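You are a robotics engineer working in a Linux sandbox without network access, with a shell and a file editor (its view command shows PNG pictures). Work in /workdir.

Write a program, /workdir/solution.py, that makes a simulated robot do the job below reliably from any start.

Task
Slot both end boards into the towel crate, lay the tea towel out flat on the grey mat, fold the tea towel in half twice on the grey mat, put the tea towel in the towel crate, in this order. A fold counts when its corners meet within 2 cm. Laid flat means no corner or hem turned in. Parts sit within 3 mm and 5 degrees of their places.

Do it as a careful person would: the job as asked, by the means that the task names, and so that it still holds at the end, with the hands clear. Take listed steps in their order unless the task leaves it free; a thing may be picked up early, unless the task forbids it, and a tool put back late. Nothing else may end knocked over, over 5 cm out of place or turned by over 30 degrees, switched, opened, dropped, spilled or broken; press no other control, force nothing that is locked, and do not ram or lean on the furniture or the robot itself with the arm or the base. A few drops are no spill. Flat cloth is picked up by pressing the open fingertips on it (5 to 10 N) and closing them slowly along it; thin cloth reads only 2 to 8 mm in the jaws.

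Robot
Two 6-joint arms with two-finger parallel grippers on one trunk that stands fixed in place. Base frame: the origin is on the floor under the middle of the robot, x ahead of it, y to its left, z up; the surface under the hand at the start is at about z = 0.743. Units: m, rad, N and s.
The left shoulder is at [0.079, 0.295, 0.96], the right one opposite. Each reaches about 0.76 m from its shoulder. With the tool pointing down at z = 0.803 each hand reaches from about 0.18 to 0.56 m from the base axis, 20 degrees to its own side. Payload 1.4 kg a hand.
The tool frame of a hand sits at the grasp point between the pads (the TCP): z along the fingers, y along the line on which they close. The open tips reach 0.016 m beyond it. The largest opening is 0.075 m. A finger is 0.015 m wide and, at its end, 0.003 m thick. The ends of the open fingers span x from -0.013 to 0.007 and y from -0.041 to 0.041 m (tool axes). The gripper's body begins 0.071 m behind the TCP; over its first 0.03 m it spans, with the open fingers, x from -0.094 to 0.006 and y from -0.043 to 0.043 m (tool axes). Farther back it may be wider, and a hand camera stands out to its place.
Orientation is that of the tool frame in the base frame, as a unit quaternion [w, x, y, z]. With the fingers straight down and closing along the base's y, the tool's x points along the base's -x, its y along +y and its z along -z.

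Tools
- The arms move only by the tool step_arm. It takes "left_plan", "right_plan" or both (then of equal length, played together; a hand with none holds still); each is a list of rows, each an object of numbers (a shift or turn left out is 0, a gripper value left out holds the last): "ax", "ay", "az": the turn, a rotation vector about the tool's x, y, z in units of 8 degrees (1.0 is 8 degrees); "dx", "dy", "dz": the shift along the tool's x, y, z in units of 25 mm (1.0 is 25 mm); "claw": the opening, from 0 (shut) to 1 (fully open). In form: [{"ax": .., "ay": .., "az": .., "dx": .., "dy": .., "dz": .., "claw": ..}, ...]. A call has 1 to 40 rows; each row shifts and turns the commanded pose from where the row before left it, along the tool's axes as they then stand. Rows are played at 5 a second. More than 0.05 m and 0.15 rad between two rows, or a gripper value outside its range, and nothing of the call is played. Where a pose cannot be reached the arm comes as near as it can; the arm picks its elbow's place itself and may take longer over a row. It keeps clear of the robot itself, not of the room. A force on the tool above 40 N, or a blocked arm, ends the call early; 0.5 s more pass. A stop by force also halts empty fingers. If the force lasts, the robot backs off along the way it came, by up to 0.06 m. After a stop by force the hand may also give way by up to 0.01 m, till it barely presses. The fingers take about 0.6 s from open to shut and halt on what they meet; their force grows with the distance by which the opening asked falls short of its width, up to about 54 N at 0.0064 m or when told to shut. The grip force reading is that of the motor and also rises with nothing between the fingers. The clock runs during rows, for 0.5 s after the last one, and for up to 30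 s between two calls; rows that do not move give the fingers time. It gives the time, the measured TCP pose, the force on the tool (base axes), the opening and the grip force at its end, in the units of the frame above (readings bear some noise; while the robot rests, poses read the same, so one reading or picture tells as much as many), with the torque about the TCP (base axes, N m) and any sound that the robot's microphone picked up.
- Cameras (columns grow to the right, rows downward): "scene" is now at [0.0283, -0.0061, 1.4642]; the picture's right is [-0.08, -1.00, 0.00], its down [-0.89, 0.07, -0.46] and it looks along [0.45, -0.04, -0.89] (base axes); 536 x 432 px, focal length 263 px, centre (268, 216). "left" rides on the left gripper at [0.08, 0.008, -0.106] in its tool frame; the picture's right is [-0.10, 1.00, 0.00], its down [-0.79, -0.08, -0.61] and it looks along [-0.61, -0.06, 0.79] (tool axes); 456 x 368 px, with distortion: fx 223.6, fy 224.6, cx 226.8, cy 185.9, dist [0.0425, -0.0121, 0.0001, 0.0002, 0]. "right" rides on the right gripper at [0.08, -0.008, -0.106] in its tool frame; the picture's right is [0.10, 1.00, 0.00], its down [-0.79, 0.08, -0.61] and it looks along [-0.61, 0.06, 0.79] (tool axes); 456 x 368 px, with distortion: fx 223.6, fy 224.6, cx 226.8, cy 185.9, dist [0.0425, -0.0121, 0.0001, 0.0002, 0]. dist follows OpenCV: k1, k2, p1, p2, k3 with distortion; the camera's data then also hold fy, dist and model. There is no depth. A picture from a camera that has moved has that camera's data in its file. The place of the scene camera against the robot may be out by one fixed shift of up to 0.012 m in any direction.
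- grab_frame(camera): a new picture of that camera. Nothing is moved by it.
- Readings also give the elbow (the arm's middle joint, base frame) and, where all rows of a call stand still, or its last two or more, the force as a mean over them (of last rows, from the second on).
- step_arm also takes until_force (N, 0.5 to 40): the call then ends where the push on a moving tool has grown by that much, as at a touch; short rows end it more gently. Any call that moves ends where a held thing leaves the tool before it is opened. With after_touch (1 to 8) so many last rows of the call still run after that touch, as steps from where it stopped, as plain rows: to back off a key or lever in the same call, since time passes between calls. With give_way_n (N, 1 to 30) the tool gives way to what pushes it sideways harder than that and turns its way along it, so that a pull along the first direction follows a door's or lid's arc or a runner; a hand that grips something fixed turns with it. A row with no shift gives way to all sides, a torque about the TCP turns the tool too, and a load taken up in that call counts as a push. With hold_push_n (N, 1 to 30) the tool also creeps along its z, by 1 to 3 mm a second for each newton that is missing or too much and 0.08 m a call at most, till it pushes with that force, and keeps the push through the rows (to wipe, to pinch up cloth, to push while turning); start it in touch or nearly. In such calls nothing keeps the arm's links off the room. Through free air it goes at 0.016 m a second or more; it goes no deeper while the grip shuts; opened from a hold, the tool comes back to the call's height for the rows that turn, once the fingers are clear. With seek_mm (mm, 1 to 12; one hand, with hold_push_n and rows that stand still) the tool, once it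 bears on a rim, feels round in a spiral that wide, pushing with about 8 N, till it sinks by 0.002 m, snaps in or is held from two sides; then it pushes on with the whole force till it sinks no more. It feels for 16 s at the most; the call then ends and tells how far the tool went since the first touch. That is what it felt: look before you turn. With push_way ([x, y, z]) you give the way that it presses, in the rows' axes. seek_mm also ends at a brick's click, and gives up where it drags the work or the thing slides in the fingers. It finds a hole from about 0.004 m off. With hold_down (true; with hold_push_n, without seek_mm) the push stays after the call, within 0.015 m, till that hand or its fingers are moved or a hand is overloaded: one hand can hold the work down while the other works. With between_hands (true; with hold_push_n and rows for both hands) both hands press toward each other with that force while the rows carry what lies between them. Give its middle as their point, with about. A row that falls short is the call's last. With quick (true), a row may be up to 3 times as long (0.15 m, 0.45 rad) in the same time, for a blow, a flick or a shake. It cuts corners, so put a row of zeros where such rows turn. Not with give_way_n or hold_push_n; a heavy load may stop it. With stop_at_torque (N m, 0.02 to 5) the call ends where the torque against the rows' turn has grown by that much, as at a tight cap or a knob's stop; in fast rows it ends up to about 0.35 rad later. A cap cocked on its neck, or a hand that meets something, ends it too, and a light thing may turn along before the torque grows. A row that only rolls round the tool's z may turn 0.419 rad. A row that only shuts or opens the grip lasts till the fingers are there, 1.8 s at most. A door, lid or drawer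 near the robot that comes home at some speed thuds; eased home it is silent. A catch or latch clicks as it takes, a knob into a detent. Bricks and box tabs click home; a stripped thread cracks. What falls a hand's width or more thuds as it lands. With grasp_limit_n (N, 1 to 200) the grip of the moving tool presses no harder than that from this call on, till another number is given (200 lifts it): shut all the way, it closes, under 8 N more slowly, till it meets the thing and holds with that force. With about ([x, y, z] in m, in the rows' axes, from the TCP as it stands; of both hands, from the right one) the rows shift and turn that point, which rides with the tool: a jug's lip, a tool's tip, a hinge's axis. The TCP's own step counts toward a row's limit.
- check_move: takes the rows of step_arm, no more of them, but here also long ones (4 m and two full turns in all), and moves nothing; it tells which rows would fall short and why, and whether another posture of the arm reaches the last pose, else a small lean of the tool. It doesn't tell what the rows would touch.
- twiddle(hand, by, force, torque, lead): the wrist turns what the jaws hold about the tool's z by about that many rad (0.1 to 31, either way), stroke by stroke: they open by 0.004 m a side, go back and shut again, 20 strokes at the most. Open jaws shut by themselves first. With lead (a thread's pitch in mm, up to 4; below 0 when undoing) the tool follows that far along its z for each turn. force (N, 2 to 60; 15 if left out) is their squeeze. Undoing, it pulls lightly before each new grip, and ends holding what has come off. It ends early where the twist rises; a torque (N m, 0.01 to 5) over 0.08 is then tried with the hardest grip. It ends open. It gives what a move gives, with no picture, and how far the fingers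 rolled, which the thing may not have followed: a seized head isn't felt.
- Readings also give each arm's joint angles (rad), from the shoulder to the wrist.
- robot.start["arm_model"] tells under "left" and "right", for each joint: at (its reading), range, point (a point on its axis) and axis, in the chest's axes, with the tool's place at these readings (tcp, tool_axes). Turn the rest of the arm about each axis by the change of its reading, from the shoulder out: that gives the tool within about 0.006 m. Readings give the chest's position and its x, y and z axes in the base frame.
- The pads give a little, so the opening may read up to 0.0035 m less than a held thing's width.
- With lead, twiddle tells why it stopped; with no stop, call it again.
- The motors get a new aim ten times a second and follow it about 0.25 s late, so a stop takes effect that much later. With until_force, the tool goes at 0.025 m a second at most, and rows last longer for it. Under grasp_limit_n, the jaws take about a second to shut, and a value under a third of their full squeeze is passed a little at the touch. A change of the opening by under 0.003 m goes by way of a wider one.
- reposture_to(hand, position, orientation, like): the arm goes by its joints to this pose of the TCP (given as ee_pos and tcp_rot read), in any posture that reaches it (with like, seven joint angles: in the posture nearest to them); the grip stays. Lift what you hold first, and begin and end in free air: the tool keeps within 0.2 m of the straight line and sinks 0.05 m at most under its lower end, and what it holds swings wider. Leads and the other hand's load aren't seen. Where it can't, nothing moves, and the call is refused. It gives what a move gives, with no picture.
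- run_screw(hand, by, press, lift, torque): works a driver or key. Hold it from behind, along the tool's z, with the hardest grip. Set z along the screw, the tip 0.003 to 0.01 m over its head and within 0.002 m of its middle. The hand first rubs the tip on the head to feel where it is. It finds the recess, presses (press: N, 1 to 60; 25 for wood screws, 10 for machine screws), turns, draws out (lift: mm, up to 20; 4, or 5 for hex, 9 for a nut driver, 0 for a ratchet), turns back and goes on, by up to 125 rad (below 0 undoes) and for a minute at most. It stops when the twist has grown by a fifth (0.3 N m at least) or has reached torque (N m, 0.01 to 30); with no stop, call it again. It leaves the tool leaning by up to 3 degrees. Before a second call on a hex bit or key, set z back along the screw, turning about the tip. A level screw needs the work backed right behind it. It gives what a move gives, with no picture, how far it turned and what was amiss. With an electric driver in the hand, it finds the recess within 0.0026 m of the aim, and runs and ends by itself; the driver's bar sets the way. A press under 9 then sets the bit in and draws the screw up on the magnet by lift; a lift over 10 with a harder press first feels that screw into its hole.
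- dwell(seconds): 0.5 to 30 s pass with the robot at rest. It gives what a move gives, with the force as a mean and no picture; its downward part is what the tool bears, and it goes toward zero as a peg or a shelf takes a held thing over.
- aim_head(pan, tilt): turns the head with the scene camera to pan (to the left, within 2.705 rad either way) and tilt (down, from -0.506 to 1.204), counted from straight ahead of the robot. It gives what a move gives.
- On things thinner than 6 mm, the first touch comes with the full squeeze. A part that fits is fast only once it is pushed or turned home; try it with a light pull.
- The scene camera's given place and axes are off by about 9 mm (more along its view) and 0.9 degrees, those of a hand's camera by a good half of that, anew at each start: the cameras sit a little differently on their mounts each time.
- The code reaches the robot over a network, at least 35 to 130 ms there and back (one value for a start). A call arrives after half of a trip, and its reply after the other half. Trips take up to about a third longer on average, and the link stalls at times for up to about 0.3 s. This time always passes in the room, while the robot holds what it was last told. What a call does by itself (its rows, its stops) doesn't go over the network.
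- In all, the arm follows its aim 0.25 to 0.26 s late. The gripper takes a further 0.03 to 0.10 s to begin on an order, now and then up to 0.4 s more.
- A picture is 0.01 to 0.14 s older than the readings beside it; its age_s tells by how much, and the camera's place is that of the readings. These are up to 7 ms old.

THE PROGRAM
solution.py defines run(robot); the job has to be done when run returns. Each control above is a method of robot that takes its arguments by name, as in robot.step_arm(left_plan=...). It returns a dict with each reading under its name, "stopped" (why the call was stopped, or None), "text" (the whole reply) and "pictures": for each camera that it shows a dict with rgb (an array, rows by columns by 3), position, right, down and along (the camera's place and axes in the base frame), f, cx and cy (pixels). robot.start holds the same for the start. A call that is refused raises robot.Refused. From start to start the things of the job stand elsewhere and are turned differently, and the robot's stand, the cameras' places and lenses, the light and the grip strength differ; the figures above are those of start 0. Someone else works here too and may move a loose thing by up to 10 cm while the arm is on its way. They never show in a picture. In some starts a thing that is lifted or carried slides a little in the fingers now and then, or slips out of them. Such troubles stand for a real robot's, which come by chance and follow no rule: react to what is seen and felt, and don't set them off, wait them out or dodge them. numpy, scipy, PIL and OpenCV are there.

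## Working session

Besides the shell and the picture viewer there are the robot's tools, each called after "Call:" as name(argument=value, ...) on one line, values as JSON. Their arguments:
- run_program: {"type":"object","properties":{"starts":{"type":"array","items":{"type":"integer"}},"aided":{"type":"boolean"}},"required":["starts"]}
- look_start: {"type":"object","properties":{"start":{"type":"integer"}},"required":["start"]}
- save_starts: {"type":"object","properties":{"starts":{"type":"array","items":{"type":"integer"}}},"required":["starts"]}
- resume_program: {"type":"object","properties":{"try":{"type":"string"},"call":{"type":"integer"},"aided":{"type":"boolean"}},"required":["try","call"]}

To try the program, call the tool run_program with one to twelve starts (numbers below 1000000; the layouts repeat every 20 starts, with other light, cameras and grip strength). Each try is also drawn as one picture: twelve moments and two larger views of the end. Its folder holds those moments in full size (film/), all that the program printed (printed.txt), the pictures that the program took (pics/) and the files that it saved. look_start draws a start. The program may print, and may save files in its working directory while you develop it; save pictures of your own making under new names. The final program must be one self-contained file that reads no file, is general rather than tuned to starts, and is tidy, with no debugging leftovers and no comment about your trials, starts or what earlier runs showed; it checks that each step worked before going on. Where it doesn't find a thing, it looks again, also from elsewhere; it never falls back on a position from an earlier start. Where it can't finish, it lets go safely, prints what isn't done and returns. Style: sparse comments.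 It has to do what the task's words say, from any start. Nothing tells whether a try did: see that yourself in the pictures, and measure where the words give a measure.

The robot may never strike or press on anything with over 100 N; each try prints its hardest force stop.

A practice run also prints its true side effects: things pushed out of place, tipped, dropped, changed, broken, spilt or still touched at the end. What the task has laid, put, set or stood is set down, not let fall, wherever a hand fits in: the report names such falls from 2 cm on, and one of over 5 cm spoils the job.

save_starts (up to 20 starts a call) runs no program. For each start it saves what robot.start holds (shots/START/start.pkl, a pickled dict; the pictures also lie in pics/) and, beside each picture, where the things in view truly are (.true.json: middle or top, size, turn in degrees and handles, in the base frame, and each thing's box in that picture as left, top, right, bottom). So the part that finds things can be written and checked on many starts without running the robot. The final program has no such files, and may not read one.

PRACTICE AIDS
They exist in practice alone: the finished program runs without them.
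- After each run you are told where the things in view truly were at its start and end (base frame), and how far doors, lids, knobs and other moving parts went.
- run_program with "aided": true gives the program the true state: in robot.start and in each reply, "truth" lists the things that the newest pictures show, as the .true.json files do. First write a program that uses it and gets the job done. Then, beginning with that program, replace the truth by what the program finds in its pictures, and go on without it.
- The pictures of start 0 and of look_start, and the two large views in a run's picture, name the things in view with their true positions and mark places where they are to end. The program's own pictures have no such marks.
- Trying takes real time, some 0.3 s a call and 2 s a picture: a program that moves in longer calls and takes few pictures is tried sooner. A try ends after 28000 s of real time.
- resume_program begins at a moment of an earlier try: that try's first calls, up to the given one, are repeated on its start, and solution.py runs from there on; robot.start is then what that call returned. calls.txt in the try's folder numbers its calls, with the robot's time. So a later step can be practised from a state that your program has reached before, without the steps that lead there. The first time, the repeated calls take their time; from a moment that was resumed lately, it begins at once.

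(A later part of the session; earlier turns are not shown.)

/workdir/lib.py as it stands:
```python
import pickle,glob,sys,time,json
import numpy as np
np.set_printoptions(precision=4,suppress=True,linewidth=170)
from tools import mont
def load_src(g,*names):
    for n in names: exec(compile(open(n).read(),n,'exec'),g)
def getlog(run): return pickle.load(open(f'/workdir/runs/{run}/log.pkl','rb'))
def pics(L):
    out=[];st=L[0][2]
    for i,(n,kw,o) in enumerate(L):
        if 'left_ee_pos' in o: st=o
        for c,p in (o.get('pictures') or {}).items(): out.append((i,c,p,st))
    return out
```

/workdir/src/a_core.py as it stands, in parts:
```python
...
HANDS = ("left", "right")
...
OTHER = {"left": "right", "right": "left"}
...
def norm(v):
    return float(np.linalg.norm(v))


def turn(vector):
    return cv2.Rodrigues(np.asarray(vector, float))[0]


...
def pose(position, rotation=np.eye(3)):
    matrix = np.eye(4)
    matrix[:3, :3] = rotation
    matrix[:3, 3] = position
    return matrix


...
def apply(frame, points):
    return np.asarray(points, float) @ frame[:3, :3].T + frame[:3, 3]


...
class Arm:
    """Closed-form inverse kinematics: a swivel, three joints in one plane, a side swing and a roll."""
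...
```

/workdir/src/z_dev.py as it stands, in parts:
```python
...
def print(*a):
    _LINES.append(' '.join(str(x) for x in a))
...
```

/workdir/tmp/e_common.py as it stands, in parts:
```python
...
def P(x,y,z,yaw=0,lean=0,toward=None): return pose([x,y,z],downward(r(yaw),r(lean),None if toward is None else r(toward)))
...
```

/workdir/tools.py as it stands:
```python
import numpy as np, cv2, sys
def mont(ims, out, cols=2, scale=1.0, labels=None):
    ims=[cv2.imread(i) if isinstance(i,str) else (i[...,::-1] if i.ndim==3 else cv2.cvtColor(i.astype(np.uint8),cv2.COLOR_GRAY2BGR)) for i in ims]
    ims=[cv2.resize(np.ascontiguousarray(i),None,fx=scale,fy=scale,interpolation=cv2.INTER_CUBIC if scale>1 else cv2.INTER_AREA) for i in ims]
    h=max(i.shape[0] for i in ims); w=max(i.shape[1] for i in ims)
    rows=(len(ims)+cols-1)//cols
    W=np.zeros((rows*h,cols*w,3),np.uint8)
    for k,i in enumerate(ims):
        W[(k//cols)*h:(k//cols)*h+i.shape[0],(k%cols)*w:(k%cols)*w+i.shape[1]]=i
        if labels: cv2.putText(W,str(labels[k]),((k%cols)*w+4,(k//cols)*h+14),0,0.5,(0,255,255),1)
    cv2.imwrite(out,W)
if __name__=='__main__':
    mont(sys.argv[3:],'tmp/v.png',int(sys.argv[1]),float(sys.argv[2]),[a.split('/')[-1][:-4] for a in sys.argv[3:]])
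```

```bash
cd /workdir && cat > tmp/cm.py <<'EOF'
from lib import *
import re,collections
D=sum([pickle.load(open(f'runs/008_start{s}/cm.pkl','rb')) for s in (0,6)],[])
for i in (0,1,2,3,200,201,202,203): print(D[i][1][:400]); print('--')
print(collections.Counter(tuple(sorted(set(re.findall(r'the arm would [a-z\' ]+|stretched|joint',t)))) for _,t in D))
EOF
./py tmp/cm.py
```

```text
left hand would fall short: row 23, 24, 25 (row 23: the arm would meet the other arm; short by 0.003 m and 0.017 rad; another posture of the arm reaches the last pose)
right hand would fall short: row 24 (row 24: the arm would meet the other arm; short by 0.007 m and 0.017 rad; another posture of the arm reaches the last pose)
--
every row is in reach
--
left hand would fall short: row 33 (row 33: the arm would meet the other arm; short by 0.003 m and 0.017 rad; another posture of the arm reaches the last pose)
--
right hand would fall short: row 31, 32, 33, 34 (row 31: the arm would meet the robot's body; short by 0.003 m and 0.017 rad; no clear posture reaches the last pose from here)
--
every row is in reach
--
every row is in reach
--
every row is in reach
--
every row is in reach
--
Counter({(): 264, ('the arm would meet the other arm',): 180, ("the arm would meet the robot's body",): 74, ('the arm would meet the other arm', "the arm would meet the robot's body"): 2})
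```

```bash
cd /workdir && cat > tmp/cm.py <<'EOF'
from lib import *
import re,collections
load_src(globals(),'src/a_core.py')
d=pickle.load(open('shots/0/start.pkl','rb'))
A={h:Arm(d['arm_model'][h],pose([0,0,.96])) for h in HANDS}
print(A['left'].points,A['left'].wrist,A['left'].links,A['left'].range)
def chain(a,q):
    f=np.eye(4); P=[]
    for p,ax,an in zip(a.points,a.axes,q-a.rest):
        P.append(apply(f,p)); s=turn(ax*an); f=f@pose(p-s@p,s)
    return np.array(P),f@a.tool
D=sum([pickle.load(open(f'runs/008_start{s}/cm.pkl','rb')) for s in (0,6)],[])
S=[];BD=[]
for Q,t in D:
    m=[(int(r),w,h) for h,r,w in re.findall(r'(left|right) hand would[^(]*\(row (\d+): the arm would meet the (\w+)',t)]
    r,w,h=min(m) if m else (41,'',None)
    if len(Q)==2:
        if w=='other': S.append((1,[chain(A[h],Q[h][r]) for h in HANDS]))
        for k in (r-2,r-6): S.append((0,[chain(A[h],Q[h][max(k,0)]) for h in HANDS]))
    if w=='robot': BD.append((1,h,*chain(A[h],Q[h][r]),Q[h][r]))
    for hh in Q: BD.append((0,hh,*chain(A[hh],Q[hh][max(r-2,0)]),Q[hh][max(r-2,0)]))
pickle.dump((S,BD),open('tmp/cm.pkl','wb'))
y=np.array([s[0] for s in S]); P=np.array([[c[0] for c in s[1]] for s in S]); T=np.array([[c[1] for c in s[1]] for s in S])
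x0=np.array([[0,.039,.005,.012],[-.015,.04,-.03,.02],[-.04,.03,-.06,.03],[-.044,0.0,-.1,.05],[-.044,0,-.18,.045],[.08,0,-.11,.035],[.03,0,-.11,.025]])
def dist(x):
    g=x[:28].reshape(7,4); loc=np.r_[g[:,:3],g[:,:3]*[1,-1,1]]; r=np.r_[g[:,3],g[:,3]]
    W=np.einsum('nhij,kj->nhki',T[...,:3,:3],loc)+T[:,:,None,:3,3]
    s=np.linspace(0,1,7)[:,None]; F=P[:,:,3][:,:,None]*(1-s)+P[:,:,2][:,:,None]*s
    W=np.concatenate([W,F],2); r=np.r_[r,x[28],[x[29]]*6]
    return (np.linalg.norm(W[:,0,:,None]-W[:,1,None],axis=-1)-r[:,None]-r).reshape(len(W),-1).min(1)
x0=np.r_[x0.ravel(),.045,.04]
f=lambda x:np.r_[np.maximum(dist(x)*(2*y-1),0)/.003,(x-x0)/.01]
x=optimize.least_squares(f,x0,x_scale=.01,loss='soft_l1').x
print(x[:28].reshape(7,4),x[28:]); e=dist(x); print(np.percentile(e[y==1],[0,10,50,90,98,100]),np.percentile(e[y==0],[0,2,10,50]))
for b in [b for b in BD if b[0]][:40]: print(b[1][0],b[3][:3,3].round(2),apply(b[3],[.08,0,-.11]).round(2),b[4].round(1))
EOF
./py tmp/cm.py
```

```text
[[0.06   0.3    0.9191]
 [0.0793 0.2947 0.96  ]
 [0.1339 0.2796 1.2179]
 [0.3767 0.2127 1.204 ]
 [0.415  0.2022 1.1301]
 [0.3769 0.2123 1.0947]] [-0.044   0.0001 -0.1662] [0.2640484425252306, 0.2522313620468319, 0.07403035910804939] [[-2.5831  3.0194]
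 [-1.5359  2.0595]
 [ 0.0349  3.0543]
 [-1.5359  1.5359]
 [ 0.0349  3.1067]
 [-2.0595  2.0595]]
[[ 0.0021  0.039   0.007   0.005 ]
 [-0.0113  0.0668 -0.0834  0.0074]
 [-0.0512  0.0415 -0.0852  0.0087]
 [-0.0931 -0.0541 -0.1129  0.0122]
 [-0.105   0.0395 -0.1728  0.017 ]
 [ 0.0696 -0.0055 -0.1234  0.0034]
 [ 0.0196 -0.0363 -0.1169  0.0084]] [-0.0005  0.0097]
[-0.0327 -0.011   0.0026  0.0124  0.0249  0.0364] [-0.0172 -0.0108 -0.0028  0.0087]
r [ 0.25 -0.1   0.8 ] [ 0.22 -0.17  0.92] [ 1.1  0.3  2.3  0.4  1.9 -0.6]
l [0.23 0.08 0.84] [0.3  0.18 0.9 ] [ 0.8 -0.2  2.8  0.1  1.1 -1.7]
l [0.22 0.27 0.89] [0.13 0.27 0.99] [ 0.2 -0.3  2.4  0.9  1.6  0.1]
r [ 0.2  -0.25  0.82] [ 0.17 -0.32  0.93] [ 0.3  0.1  2.5  0.8  1.4 -0.6]
r [ 0.18 -0.16  0.84] [ 0.08 -0.15  0.93] [1.  0.1 2.4 0.8 1.8 0.8]
l [0.18 0.16 0.86] [0.07 0.14 0.94] [1.1 0.1 2.3 1.  2.1 0.9]
r [ 0.25 -0.03  0.77] [ 0.15 -0.01  0.86] [1.  0.7 1.7 0.9 1.9 0.9]
l [ 0.2  -0.23  0.8 ] [ 0.32 -0.18  0.84] [ 1.2  1.1  0.9  1.   0.9 -1.7]
r [ 0.21 -0.09  0.84] [ 0.15 -0.1   0.97] [1.2 0.6 1.8 1.2 2.  0.2]
r [ 0.18 -0.35  0.94] [ 0.1  -0.25  0.98] [ 0.  -0.9  2.5  1.1  2.1  0.8]
l [0.18 0.12 0.88] [0.16 0.19 1.  ] [ 1.3  0.   2.2  0.9  1.9 -0.4]
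r [ 0.21 -0.1   0.84] [ 0.16 -0.14  0.96] [ 1.1  0.5  1.9  1.   1.8 -0. ]
l [0.13 0.24 0.93] [0.1  0.29 1.05] [ 0.4 -0.2  2.3  1.3  1.4 -0.1]
r [ 0.15 -0.41  0.79] [ 0.07 -0.44  0.9 ] [-1.   0.4  2.4  0.8  1.3 -0.8]
l [0.19 0.39 0.85] [0.16 0.38 0.99] [-0.7  0.3  2.2  1.1  1.4  0. ]
r [ 0.21 -0.37  0.78] [ 0.12 -0.31  0.87] [-0.1 -0.   2.8  0.2  1.9  0.1]
l [0.19 0.21 0.82] [0.2  0.19 0.95] [0.2 0.5 2.2 1.  1.3 0.6]
l [0.14 0.34 0.93] [0.1  0.34 1.06] [-0.9 -0.1  2.3  1.4  1.3 -0.1]
r [ 0.2  -0.01  0.81] [ 0.31 -0.05  0.89] [ 1.1  0.7  1.6  1.1  1.2 -1.4]
l [0.19 0.28 0.82] [0.13 0.33 0.93] [ 0.2 -0.1  2.6  0.7  1.5 -0.4]
l [0.2  0.15 0.87] [0.24 0.23 0.97] [ 1.  -0.3  2.5  0.7  1.6 -1.2]
r [ 0.15 -0.32  0.95] [ 0.07 -0.32  1.06] [ 0.5 -0.5  2.4  1.4  1.9 -0.1]
l [ 0.19 -0.03  0.83] [0.31 0.01 0.88] [ 1.1  0.8  1.5  1.3  1.1 -1.7]
l [0.24 0.22 0.79] [0.18 0.27 0.9 ] [ 0.8  0.2  2.6  0.3  1.9 -0.4]
l [0.2  0.35 0.86] [0.23 0.24 0.92] [-0.2 -0.2  2.5  1.   2.   1.5]
r [0.17 0.13 0.8 ] [0.1  0.13 0.92] [1.2 0.9 1.2 1.  1.5 1.2]
r [ 0.23 -0.09  0.87] [ 0.17 -0.13  0.98] [ 1.3  0.4  2.   0.9  2.2 -0.3]
r [0.24 0.21 0.81] [0.33 0.16 0.9 ] [ 1.3  1.   1.   0.9  1.4 -1.5]
l [ 0.16 -0.26  0.88] [ 0.08 -0.2   0.97] [1.3 1.1 0.7 1.1 1.5 1.1]
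r [0.19 0.15 0.8 ] [0.09 0.15 0.89] [1.3 1.1 0.8 1.3 1.8 1.1]
r [0.23 0.2  0.82] [0.32 0.11 0.88] [ 1.2  0.7  1.6  0.3  1.2 -1.3]
l [0.18 0.05 0.86] [0.12 0.05 0.98] [0.8 0.1 2.3 0.6 1.3 1.2]
l [0.18 0.14 0.89] [0.15 0.22 0.99] [ 1.4 -0.2  2.5  0.8  2.  -0.5]
r [0.28 0.24 0.84] [0.31 0.15 0.94] [ 1.3  0.9  1.3  0.4  1.8 -1.4]
l [ 0.24 -0.06  0.82] [0.18 0.05 0.88] [ 1.2  0.4  2.   0.2  1.9 -0.1]
l [0.14 0.19 0.91] [0.1  0.22 1.04] [ 0.1 -0.3  2.5  1.1  1.   0.5]
r [ 0.2  -0.08  0.87] [ 0.27 -0.17  0.92] [ 0.9 -0.   2.3  0.7  1.1 -1.4]
r [0.28 0.2  0.77] [0.3  0.12 0.88] [ 1.3  1.2  0.9  0.8  1.8 -1. ]
r [0.28 0.1  0.83] [0.33 0.02 0.93] [ 1.2  0.5  2.   0.2  1.6 -1.6]
l [0.18 0.24 0.87] [0.13 0.19 0.99] [ 0.1 -0.3  2.5  1.   1.5  0.8]
```

```bash
cd /workdir && cat > tmp/cm2.py <<'EOF'
from lib import *
load_src(globals(),'src/a_core.py')
S,BD=pickle.load(open('tmp/cm.pkl','rb'))
G=np.array([[0,0,0,.02],[-.02,0,-.04,.04],[-.044,0,-.095,.058],[-.06,0,-.17,.058],[.065,0,-.115,.025]])
def balls(P,T,G,rl=(.04,.035,.04)):
    W=np.einsum('nij,kj->nki',T[:,:3,:3],G[:,:3])+T[:,None,:3,3]
    s=np.linspace(0,1,6)[:,None]; F=P[:,3][:,None]*(1-s)+P[:,2][:,None]*s; U=P[:,2][:,None]*(1-s)+P[:,1][:,None]*s
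    return np.concatenate([W,F,U[:,1:]],1),np.r_[G[:,3],rl[0],[rl[1]]*5,[rl[2]]*5]
y=np.array([s[0] for s in S]); P=np.array([[c[0] for c in s[1]] for s in S]); T=np.array([[c[1] for c in s[1]] for s in S])
def dist(x):
    g=G.copy(); g[:,[0,2,3]]=x[:15].reshape(5,3)
    (a,r),(b,_)=[balls(P[:,k],T[:,k],g,x[15:]) for k in (0,1)]
    return (np.linalg.norm(a[:,:,None]-b[:,None],axis=-1)-r[:,None]-r).reshape(len(a),-1).min(1)
x0=np.r_[G[:,[0,2,3]].ravel(),.04,.035,.04]
x=optimize.least_squares(lambda x:np.r_[np.maximum(dist(x)*(2*y-1),0)/.005,(x-x0)/.005],x0,x_scale=.01,loss='soft_l1').x
print(x[:15].reshape(5,3),x[15:])
for xx in (x0,x): e=dist(xx); print(np.percentile(e[y==1],[0,10,50,90,98,100]),np.percentile(e[y==0],[0,2,10,50]))
y=np.array([b[0] for b in BD]); P=np.array([b[2] for b in BD]); T=np.array([b[3] for b in BD])
W,r=balls(P,T,G)
def bd(x,each=False):
    tr=(np.linalg.norm(np.maximum(np.abs(W[:,:11,:2])-x[:2],0),axis=-1)-r[:11]-x[2]).min(1)
    col=(np.linalg.norm(np.dstack([W[:,:5,:2]-P[:,:1,:2],np.maximum(W[:,:5,2]-.96,0)]),axis=-1)-r[:5]-x[3]).min(1)
    up=(np.linalg.norm(W[:,:5,None]-W[:,None,10:],axis=-1)-r[:5,None]-x[4]).min((1,2))
    return np.c_[tr,col,up] if each else np.min([tr,col,up],0)
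x0=np.array([.06,.06,.05,.06,.05])
x=optimize.least_squares(lambda x:np.r_[np.maximum(bd(x)*(2*y-1),0)/.005,(x-x0)/.05],x0,x_scale=.01,loss='soft_l1').x
e=bd(x); print(x,np.percentile(e[y==1],[0,10,50,90,98,100]),np.percentile(e[y==0],[0,1,2,10,50])); print(np.bincount(bd(x,1)[y==1].argmin(1)))
EOF
./py tmp/cm2.py
```

```text
[[-0.0101  0.0334  0.0076]
 [-0.0456 -0.0597  0.0138]
 [-0.1643 -0.0705  0.0273]
 [-0.1058 -0.1632  0.022 ]
 [ 0.0504 -0.1161  0.0202]] [0.007  0.0073 0.04  ]
[-0.0676 -0.0354 -0.0117  0.0124  0.025   0.0341] [-0.1104 -0.0948 -0.065  -0.006 ]
[-0.0361 -0.0144  0.0081  0.0445  0.0777  0.0962] [-0.0489 -0.0199 -0.0057  0.0163]
[ 0.1817  0.1022 -0.0382  0.0855  0.0458] [-0.0346 -0.0198  0.0032  0.018   0.039   0.0562] [-0.0298 -0.0198 -0.0185  0.0032  0.0748]
[51 23]
```

```bash
cd /workdir && cat > tmp/cm3.py <<'EOF'
from lib import *
load_src(globals(),'src/a_core.py')
S,BD=pickle.load(open('tmp/cm.pkl','rb'))
y=np.array([s[0] for s in S]); P=np.array([[c[0] for c in s[1]] for s in S]); T=np.array([[c[1] for c in s[1]] for s in S])
def line(P,T,ks):
    w=np.einsum('nij,j->ni',T[:,:3,:3],[-.044,0,-.1662])+T[:,:3,3]
    N={'e':P[:,2],'3':P[:,3],'4':P[:,4],'5':P[:,5],'w':w,'t':T[:,:3,3]}
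    s=np.linspace(0,1,12)[:,None]
    return np.concatenate([N[a][:,None]*(1-s)+N[b][:,None]*s for a,b in zip(ks,ks[1:])],1)
for ks in ('e3','e34','e345','e3w','e3w5','e345t'):
    a,b=line(P[:,0],T[:,0],ks),line(P[:,1],T[:,1],ks)
    e=np.linalg.norm(a[:,:,None]-b[:,None],axis=-1).reshape(len(a),-1).min(1)
    print(ks,np.percentile(e[y==1],[0,10,50,90,98,100]),np.percentile(e[y==0],[0,2,10,50]))
y=np.array([b[0] for b in BD]); P=np.array([b[2] for b in BD]); T=np.array([b[3] for b in BD])
a=line(P,T,'e345'); 
tr=np.linalg.norm(a[...,:2],axis=-1).min(1); w=line(P,T,'345'); col=np.linalg.norm(w-P[:,:1],axis=-1).min(1)
for i in np.nonzero(y)[0][:74:2]: print(round(tr[i],3),round(col[i],3),a[i,np.linalg.norm(a[i,:,:2],axis=-1).argmin()],BD[i][4].round(2))
print(np.percentile(tr[y==0],[0,1,2,5]))
EOF
./py tmp/cm3.py
```

```text
e3 [0.0913 0.1281 0.1493 0.1757 0.1934 0.2078] [0.0034 0.0175 0.0661 0.1766]
e34 [0.0686 0.0807 0.0933 0.1139 0.1475 0.1626] [0.0034 0.0122 0.0357 0.1232]
e345 [0.068  0.0778 0.0913 0.1066 0.1291 0.1357] [0.0029 0.0112 0.0328 0.1209]
e3w [0.0913 0.1142 0.1301 0.1492 0.1667 0.1776] [0.0019 0.0144 0.0525 0.1556]
e3w5 [0.0868 0.1074 0.1233 0.1421 0.1554 0.1669] [0.0019 0.014  0.0416 0.1455]
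e345t [0.0054 0.062  0.0876 0.102  0.1148 0.1288] [0.0019 0.0055 0.0132 0.0723]
0.189 0.289 [ 0.172  -0.0789  1.0623] [ 1.1   0.32  2.29  0.45  1.92 -0.6 ]
0.306 0.221 [0.051  0.3014 1.1988] [ 0.15 -0.28  2.42  0.91  1.56  0.14]
0.219 0.233 [ 0.1834 -0.1192  1.0881] [0.97 0.05 2.39 0.78 1.84 0.75]
0.207 0.377 [ 0.1795 -0.1021  1.1303] [1.03 0.72 1.74 0.86 1.92 0.94]
0.171 0.34 [ 0.1563 -0.0685  1.1232] [1.18 0.63 1.77 1.18 1.97 0.15]
0.146 0.266 [0.1388 0.0445 1.0837] [ 1.27  0.03  2.25  0.87  1.85 -0.43]
0.299 0.207 [0.122  0.2732 1.1834] [ 0.41 -0.24  2.34  1.33  1.36 -0.13]
0.396 0.255 [0.1382 0.3709 1.2098] [-0.74  0.33  2.17  1.1   1.42  0.  ]
0.342 0.242 [0.2045 0.2738 1.1916] [0.18 0.5  2.23 0.98 1.32 0.64]
0.193 0.375 [ 0.167  -0.0973  1.14  ] [ 1.08  0.7   1.63  1.15  1.25 -1.44]
0.203 0.21 [0.1737 0.1044 1.0417] [ 1.04 -0.29  2.53  0.72  1.6  -1.18]
0.198 0.398 [0.1683 0.1048 1.1422] [ 1.06  0.76  1.45  1.31  1.05 -1.7 ]
0.299 0.192 [0.0398 0.2963 1.2209] [-0.18 -0.15  2.49  0.99  1.98  1.5 ]
0.146 0.312 [ 0.14   -0.0429  1.0998] [ 1.27  0.38  2.04  0.88  2.17 -0.29]
0.134 0.536 [0.1296 0.0359 1.0909] [1.31 1.06 0.68 1.05 1.53 1.09]
0.163 0.431 [ 0.1507 -0.0624  1.1252] [ 1.21  0.72  1.59  0.31  1.23 -1.32]
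0.127 0.226 [0.1107 0.0615 1.0416] [ 1.36 -0.2   2.46  0.75  1.98 -0.46]
0.154 0.355 [0.145  0.0532 1.0985] [ 1.24  0.45  2.03  0.19  1.9  -0.11]
0.232 0.263 [ 0.2091 -0.1003  1.0026] [ 0.86 -0.04  2.34  0.69  1.08 -1.37]
0.172 0.364 [ 0.1579 -0.0687  1.1111] [ 1.17  0.48  1.98  0.21  1.57 -1.57]
0.225 0.278 [0.1795 0.1359 1.106 ] [ 0.94  0.15  2.34  0.48  1.34 -0.74]
0.2 0.38 [0.1746 0.0965 1.1185] [1.06 0.76 1.86 0.21 1.08 1.32]
0.093 0.483 [0.0932 0.0035 1.1372] [1.46 0.79 1.12 1.09 1.78 0.  ]
0.221 0.236 [0.1753 0.1342 1.1225] [ 0.96 -0.09  2.36  0.89  1.76 -0.15]
0.12 0.515 [ 0.118  -0.0197  1.1032] [1.37 0.99 0.87 1.12 1.82 1.48]
0.125 0.522 [ 0.1187 -0.0376  1.0945] [ 1.35  1.03  0.86  0.76  1.67 -0.13]
0.201 0.192 [ 0.1472 -0.1369  1.0791] [ 1.08 -0.44  2.41  1.32  1.65 -0.91]
0.271 0.313 [0.174  0.2073 1.1916] [0.68 0.5  2.02 0.87 1.   1.3 ]
0.126 0.485 [0.1211 0.0349 1.1079] [1.34 0.91 1.21 0.62 2.14 0.47]
0.269 0.249 [0.1866 0.1933 1.1803] [0.7  0.58 2.16 1.07 1.91 1.38]
0.151 0.388 [0.1413 0.054  1.1389] [ 1.25  0.54  1.71  0.9   1.57 -1.22]
0.163 0.413 [ 0.1498 -0.0633  1.1422] [ 1.21  0.51  1.73  0.4   1.1  -0.54]
0.103 0.416 [0.1029 0.0072 1.1157] [1.43 0.8  1.33 1.37 2.23 1.64]
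0.306 0.176 [ 0.0621 -0.2995  1.1662] [ 0.24 -0.52  2.53  1.11  1.48 -0.82]
0.233 0.369 [ 0.1798 -0.1478  1.1587] [0.9  0.72 1.56 1.37 1.24 0.88]
0.134 0.453 [0.1271 0.0422 1.1416] [ 1.32  0.74  1.25  1.15  1.79 -0.04]
0.13 0.5 [0.1264 0.0286 1.1036] [ 1.33  0.95  1.08  0.62  1.59 -0.42]
[0.0542 0.1096 0.1295 0.1564]
```

```bash
cd /workdir && cat > tmp/cm4.py <<'EOF'
from lib import *
import re
load_src(globals(),'src/a_core.py')
d=pickle.load(open('shots/0/start.pkl','rb'))
A={h:Arm(d['arm_model'][h],pose([0,0,.96])) for h in HANDS}
def chain(a,q):
    f=np.eye(4); P=[]
    for p,ax,an in zip(a.points,a.axes,q-a.rest):
        P.append(apply(f,p)); s=turn(ax*an); f=f@pose(p-s@p,s)
    return np.array(P),f@a.tool
D=sum([pickle.load(open(f'runs/008_start{s}/cm.pkl','rb')) for s in (0,6)],[])
def ln(h,q):
    P,T=chain(A[h],q); return np.concatenate([np.linspace(P[i],P[i+1],10) for i in (2,3,4)])
def dd(a,b): return np.linalg.norm(a[:,None]-b,axis=-1).min()
for Q,t in D[:40]:
    m=[(h[0],int(r),w) for h,r,w in re.findall(r'(left|right) hand would[^(]*\(row (\d+): the arm would meet the (\w+)',t)]
    e=[dd(ln('left',Q['left'][k]),ln('right',Q['right'][k])) for k in range(41)]
    H={'l':'left','r':'right'}
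    print(m,round(min(e),3),np.argmax(np.array(e)<.09),[(round(e[r],3),round(dd(ln(H[h],Q[H[h]][r]),ln(OTHER[H[h]],Q[OTHER[H[h]]][0])),3)) for h,r,w in m])
EOF
./py tmp/cm4.py | sed 's/np.float64//g'
```

```text
[('l', 23, 'other'), ('r', 24, 'other')] 0.108 0 [((0.116), (0.269)), ((0.111), (0.45))]
[] 0.069 28 []
[('l', 33, 'other')] 0.086 38 [((0.108), (0.274))]
[('r', 31, 'robot')] 0.122 0 [((0.127), (0.379))]
[('l', 17, 'other'), ('r', 17, 'other')] 0.027 17 [((0.08), (0.407)), ((0.08), (0.298))]
[] 0.097 0 []
[] 0.03 20 []
[] 0.138 0 []
[('l', 26, 'other')] 0.017 27 [((0.092), (0.275))]
[] 0.061 33 []
[] 0.023 25 []
[] 0.094 0 []
[] 0.066 34 []
[('r', 32, 'other')] 0.089 39 [((0.11), (0.209))]
[('r', 24, 'other')] 0.001 24 [((0.077), (0.341))]
[('l', 23, 'other')] 0.034 23 [((0.088), (0.307))]
[('l', 31, 'other')] 0.059 31 [((0.085), (0.232))]
[] 0.096 0 []
[] 0.086 37 []
[('l', 25, 'other')] 0.044 25 [((0.089), (0.49))]
[] 0.07 30 []
[('l', 23, 'other')] 0.109 0 [((0.109), (0.272))]
[('l', 24, 'other')] 0.012 26 [((0.106), (0.27))]
[('r', 29, 'other')] 0.077 32 [((0.1), (0.291))]
[('l', 22, 'other'), ('r', 25, 'other')] 0.064 23 [((0.091), (0.223)), ((0.064), (0.502))]
[] 0.022 21 []
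[] 0.072 34 []
[('l', 21, 'other'), ('r', 21, 'other')] 0.015 22 [((0.094), (0.461)), ((0.094), (0.264))]
[] 0.023 26 []
[] 0.0 25 []
[] 0.032 27 []
[] 0.036 21 []
[] 0.157 0 []
[('l', 23, 'other'), ('r', 23, 'other')] 0.104 0 [((0.119), (0.529)), ((0.119), (0.223))]
[('l', 23, 'other')] 0.01 23 [((0.083), (0.253))]
[] 0.032 30 []
[] 0.009 19 []
[] 0.092 0 []
[('l', 25, 'other'), ('r', 25, 'other')] 0.041 25 [((0.086), (0.496)), ((0.086), (0.215))]
[('l', 30, 'other')] 0.12 0 [((0.135), (0.27))]
```

```bash
cd /workdir && ./py -c "
from lib import *
D=pickle.load(open('runs/008_start0/cm.pkl','rb'))
for i in (6,10,25,29,36): print(D[i][1][:300],D[i][0]['left'][[0,-1]].round(2).tolist(),D[i][0]['right'][[0,-1]].round(2).tolist())
"
```

```text
every row is in reach [[0.0, 0.17, 1.69, 1.28, 1.57, 0.0], [0.93, 0.65, 1.53, 0.71, 1.46, -0.57]] [[-0.0, 0.16, 1.7, 1.29, 1.58, 0.0], [1.01, 0.54, 1.74, 0.88, 1.63, -0.94]]
every row is in reach [[0.0, 0.17, 1.69, 1.28, 1.57, 0.0], [0.51, 1.17, 0.54, 1.42, 1.55, 0.26]] [[-0.0, 0.16, 1.7, 1.29, 1.58, 0.0], [0.8, 1.11, 0.67, 1.24, 1.93, 0.05]]
every row is in reach [[0.0, 0.17, 1.69, 1.28, 1.57, 0.0], [0.79, 1.14, 0.83, 1.3, 2.32, -1.04]] [[-0.0, 0.16, 1.7, 1.29, 1.58, 0.0], [0.73, 1.05, 0.73, 0.97, 1.81, 1.37]]
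every row is in reach [[0.0, 0.17, 1.69, 1.28, 1.57, 0.0], [0.7, 1.15, 1.05, 0.44, 1.11, 1.36]] [[-0.0, 0.16, 1.7, 1.29, 1.58, 0.0], [0.58, 1.13, 1.05, 1.18, 2.29, 0.54]]
every row is in reach [[0.0, 0.17, 1.69, 1.28, 1.57, 0.0], [1.33, 1.27, 0.63, 1.23, 2.05, -1.12]] [[-0.0, 0.16, 1.7, 1.29, 1.58, 0.0], [0.57, 0.24, 2.23, 0.76, 1.66, 0.82]]
```

```bash
cd /workdir && ./py -c "
from lib import *
ims=[]
for s in (0,6,9,13,16,19):
    P=[p for p in pics(getlog(f'007_start{s}')) if p[1]=='scene']
    ims.append(P[1][2]['rgb'][60:340])
mont(ims,'tmp/v.png',2,1.4)
"
```

```text
(no output)
```

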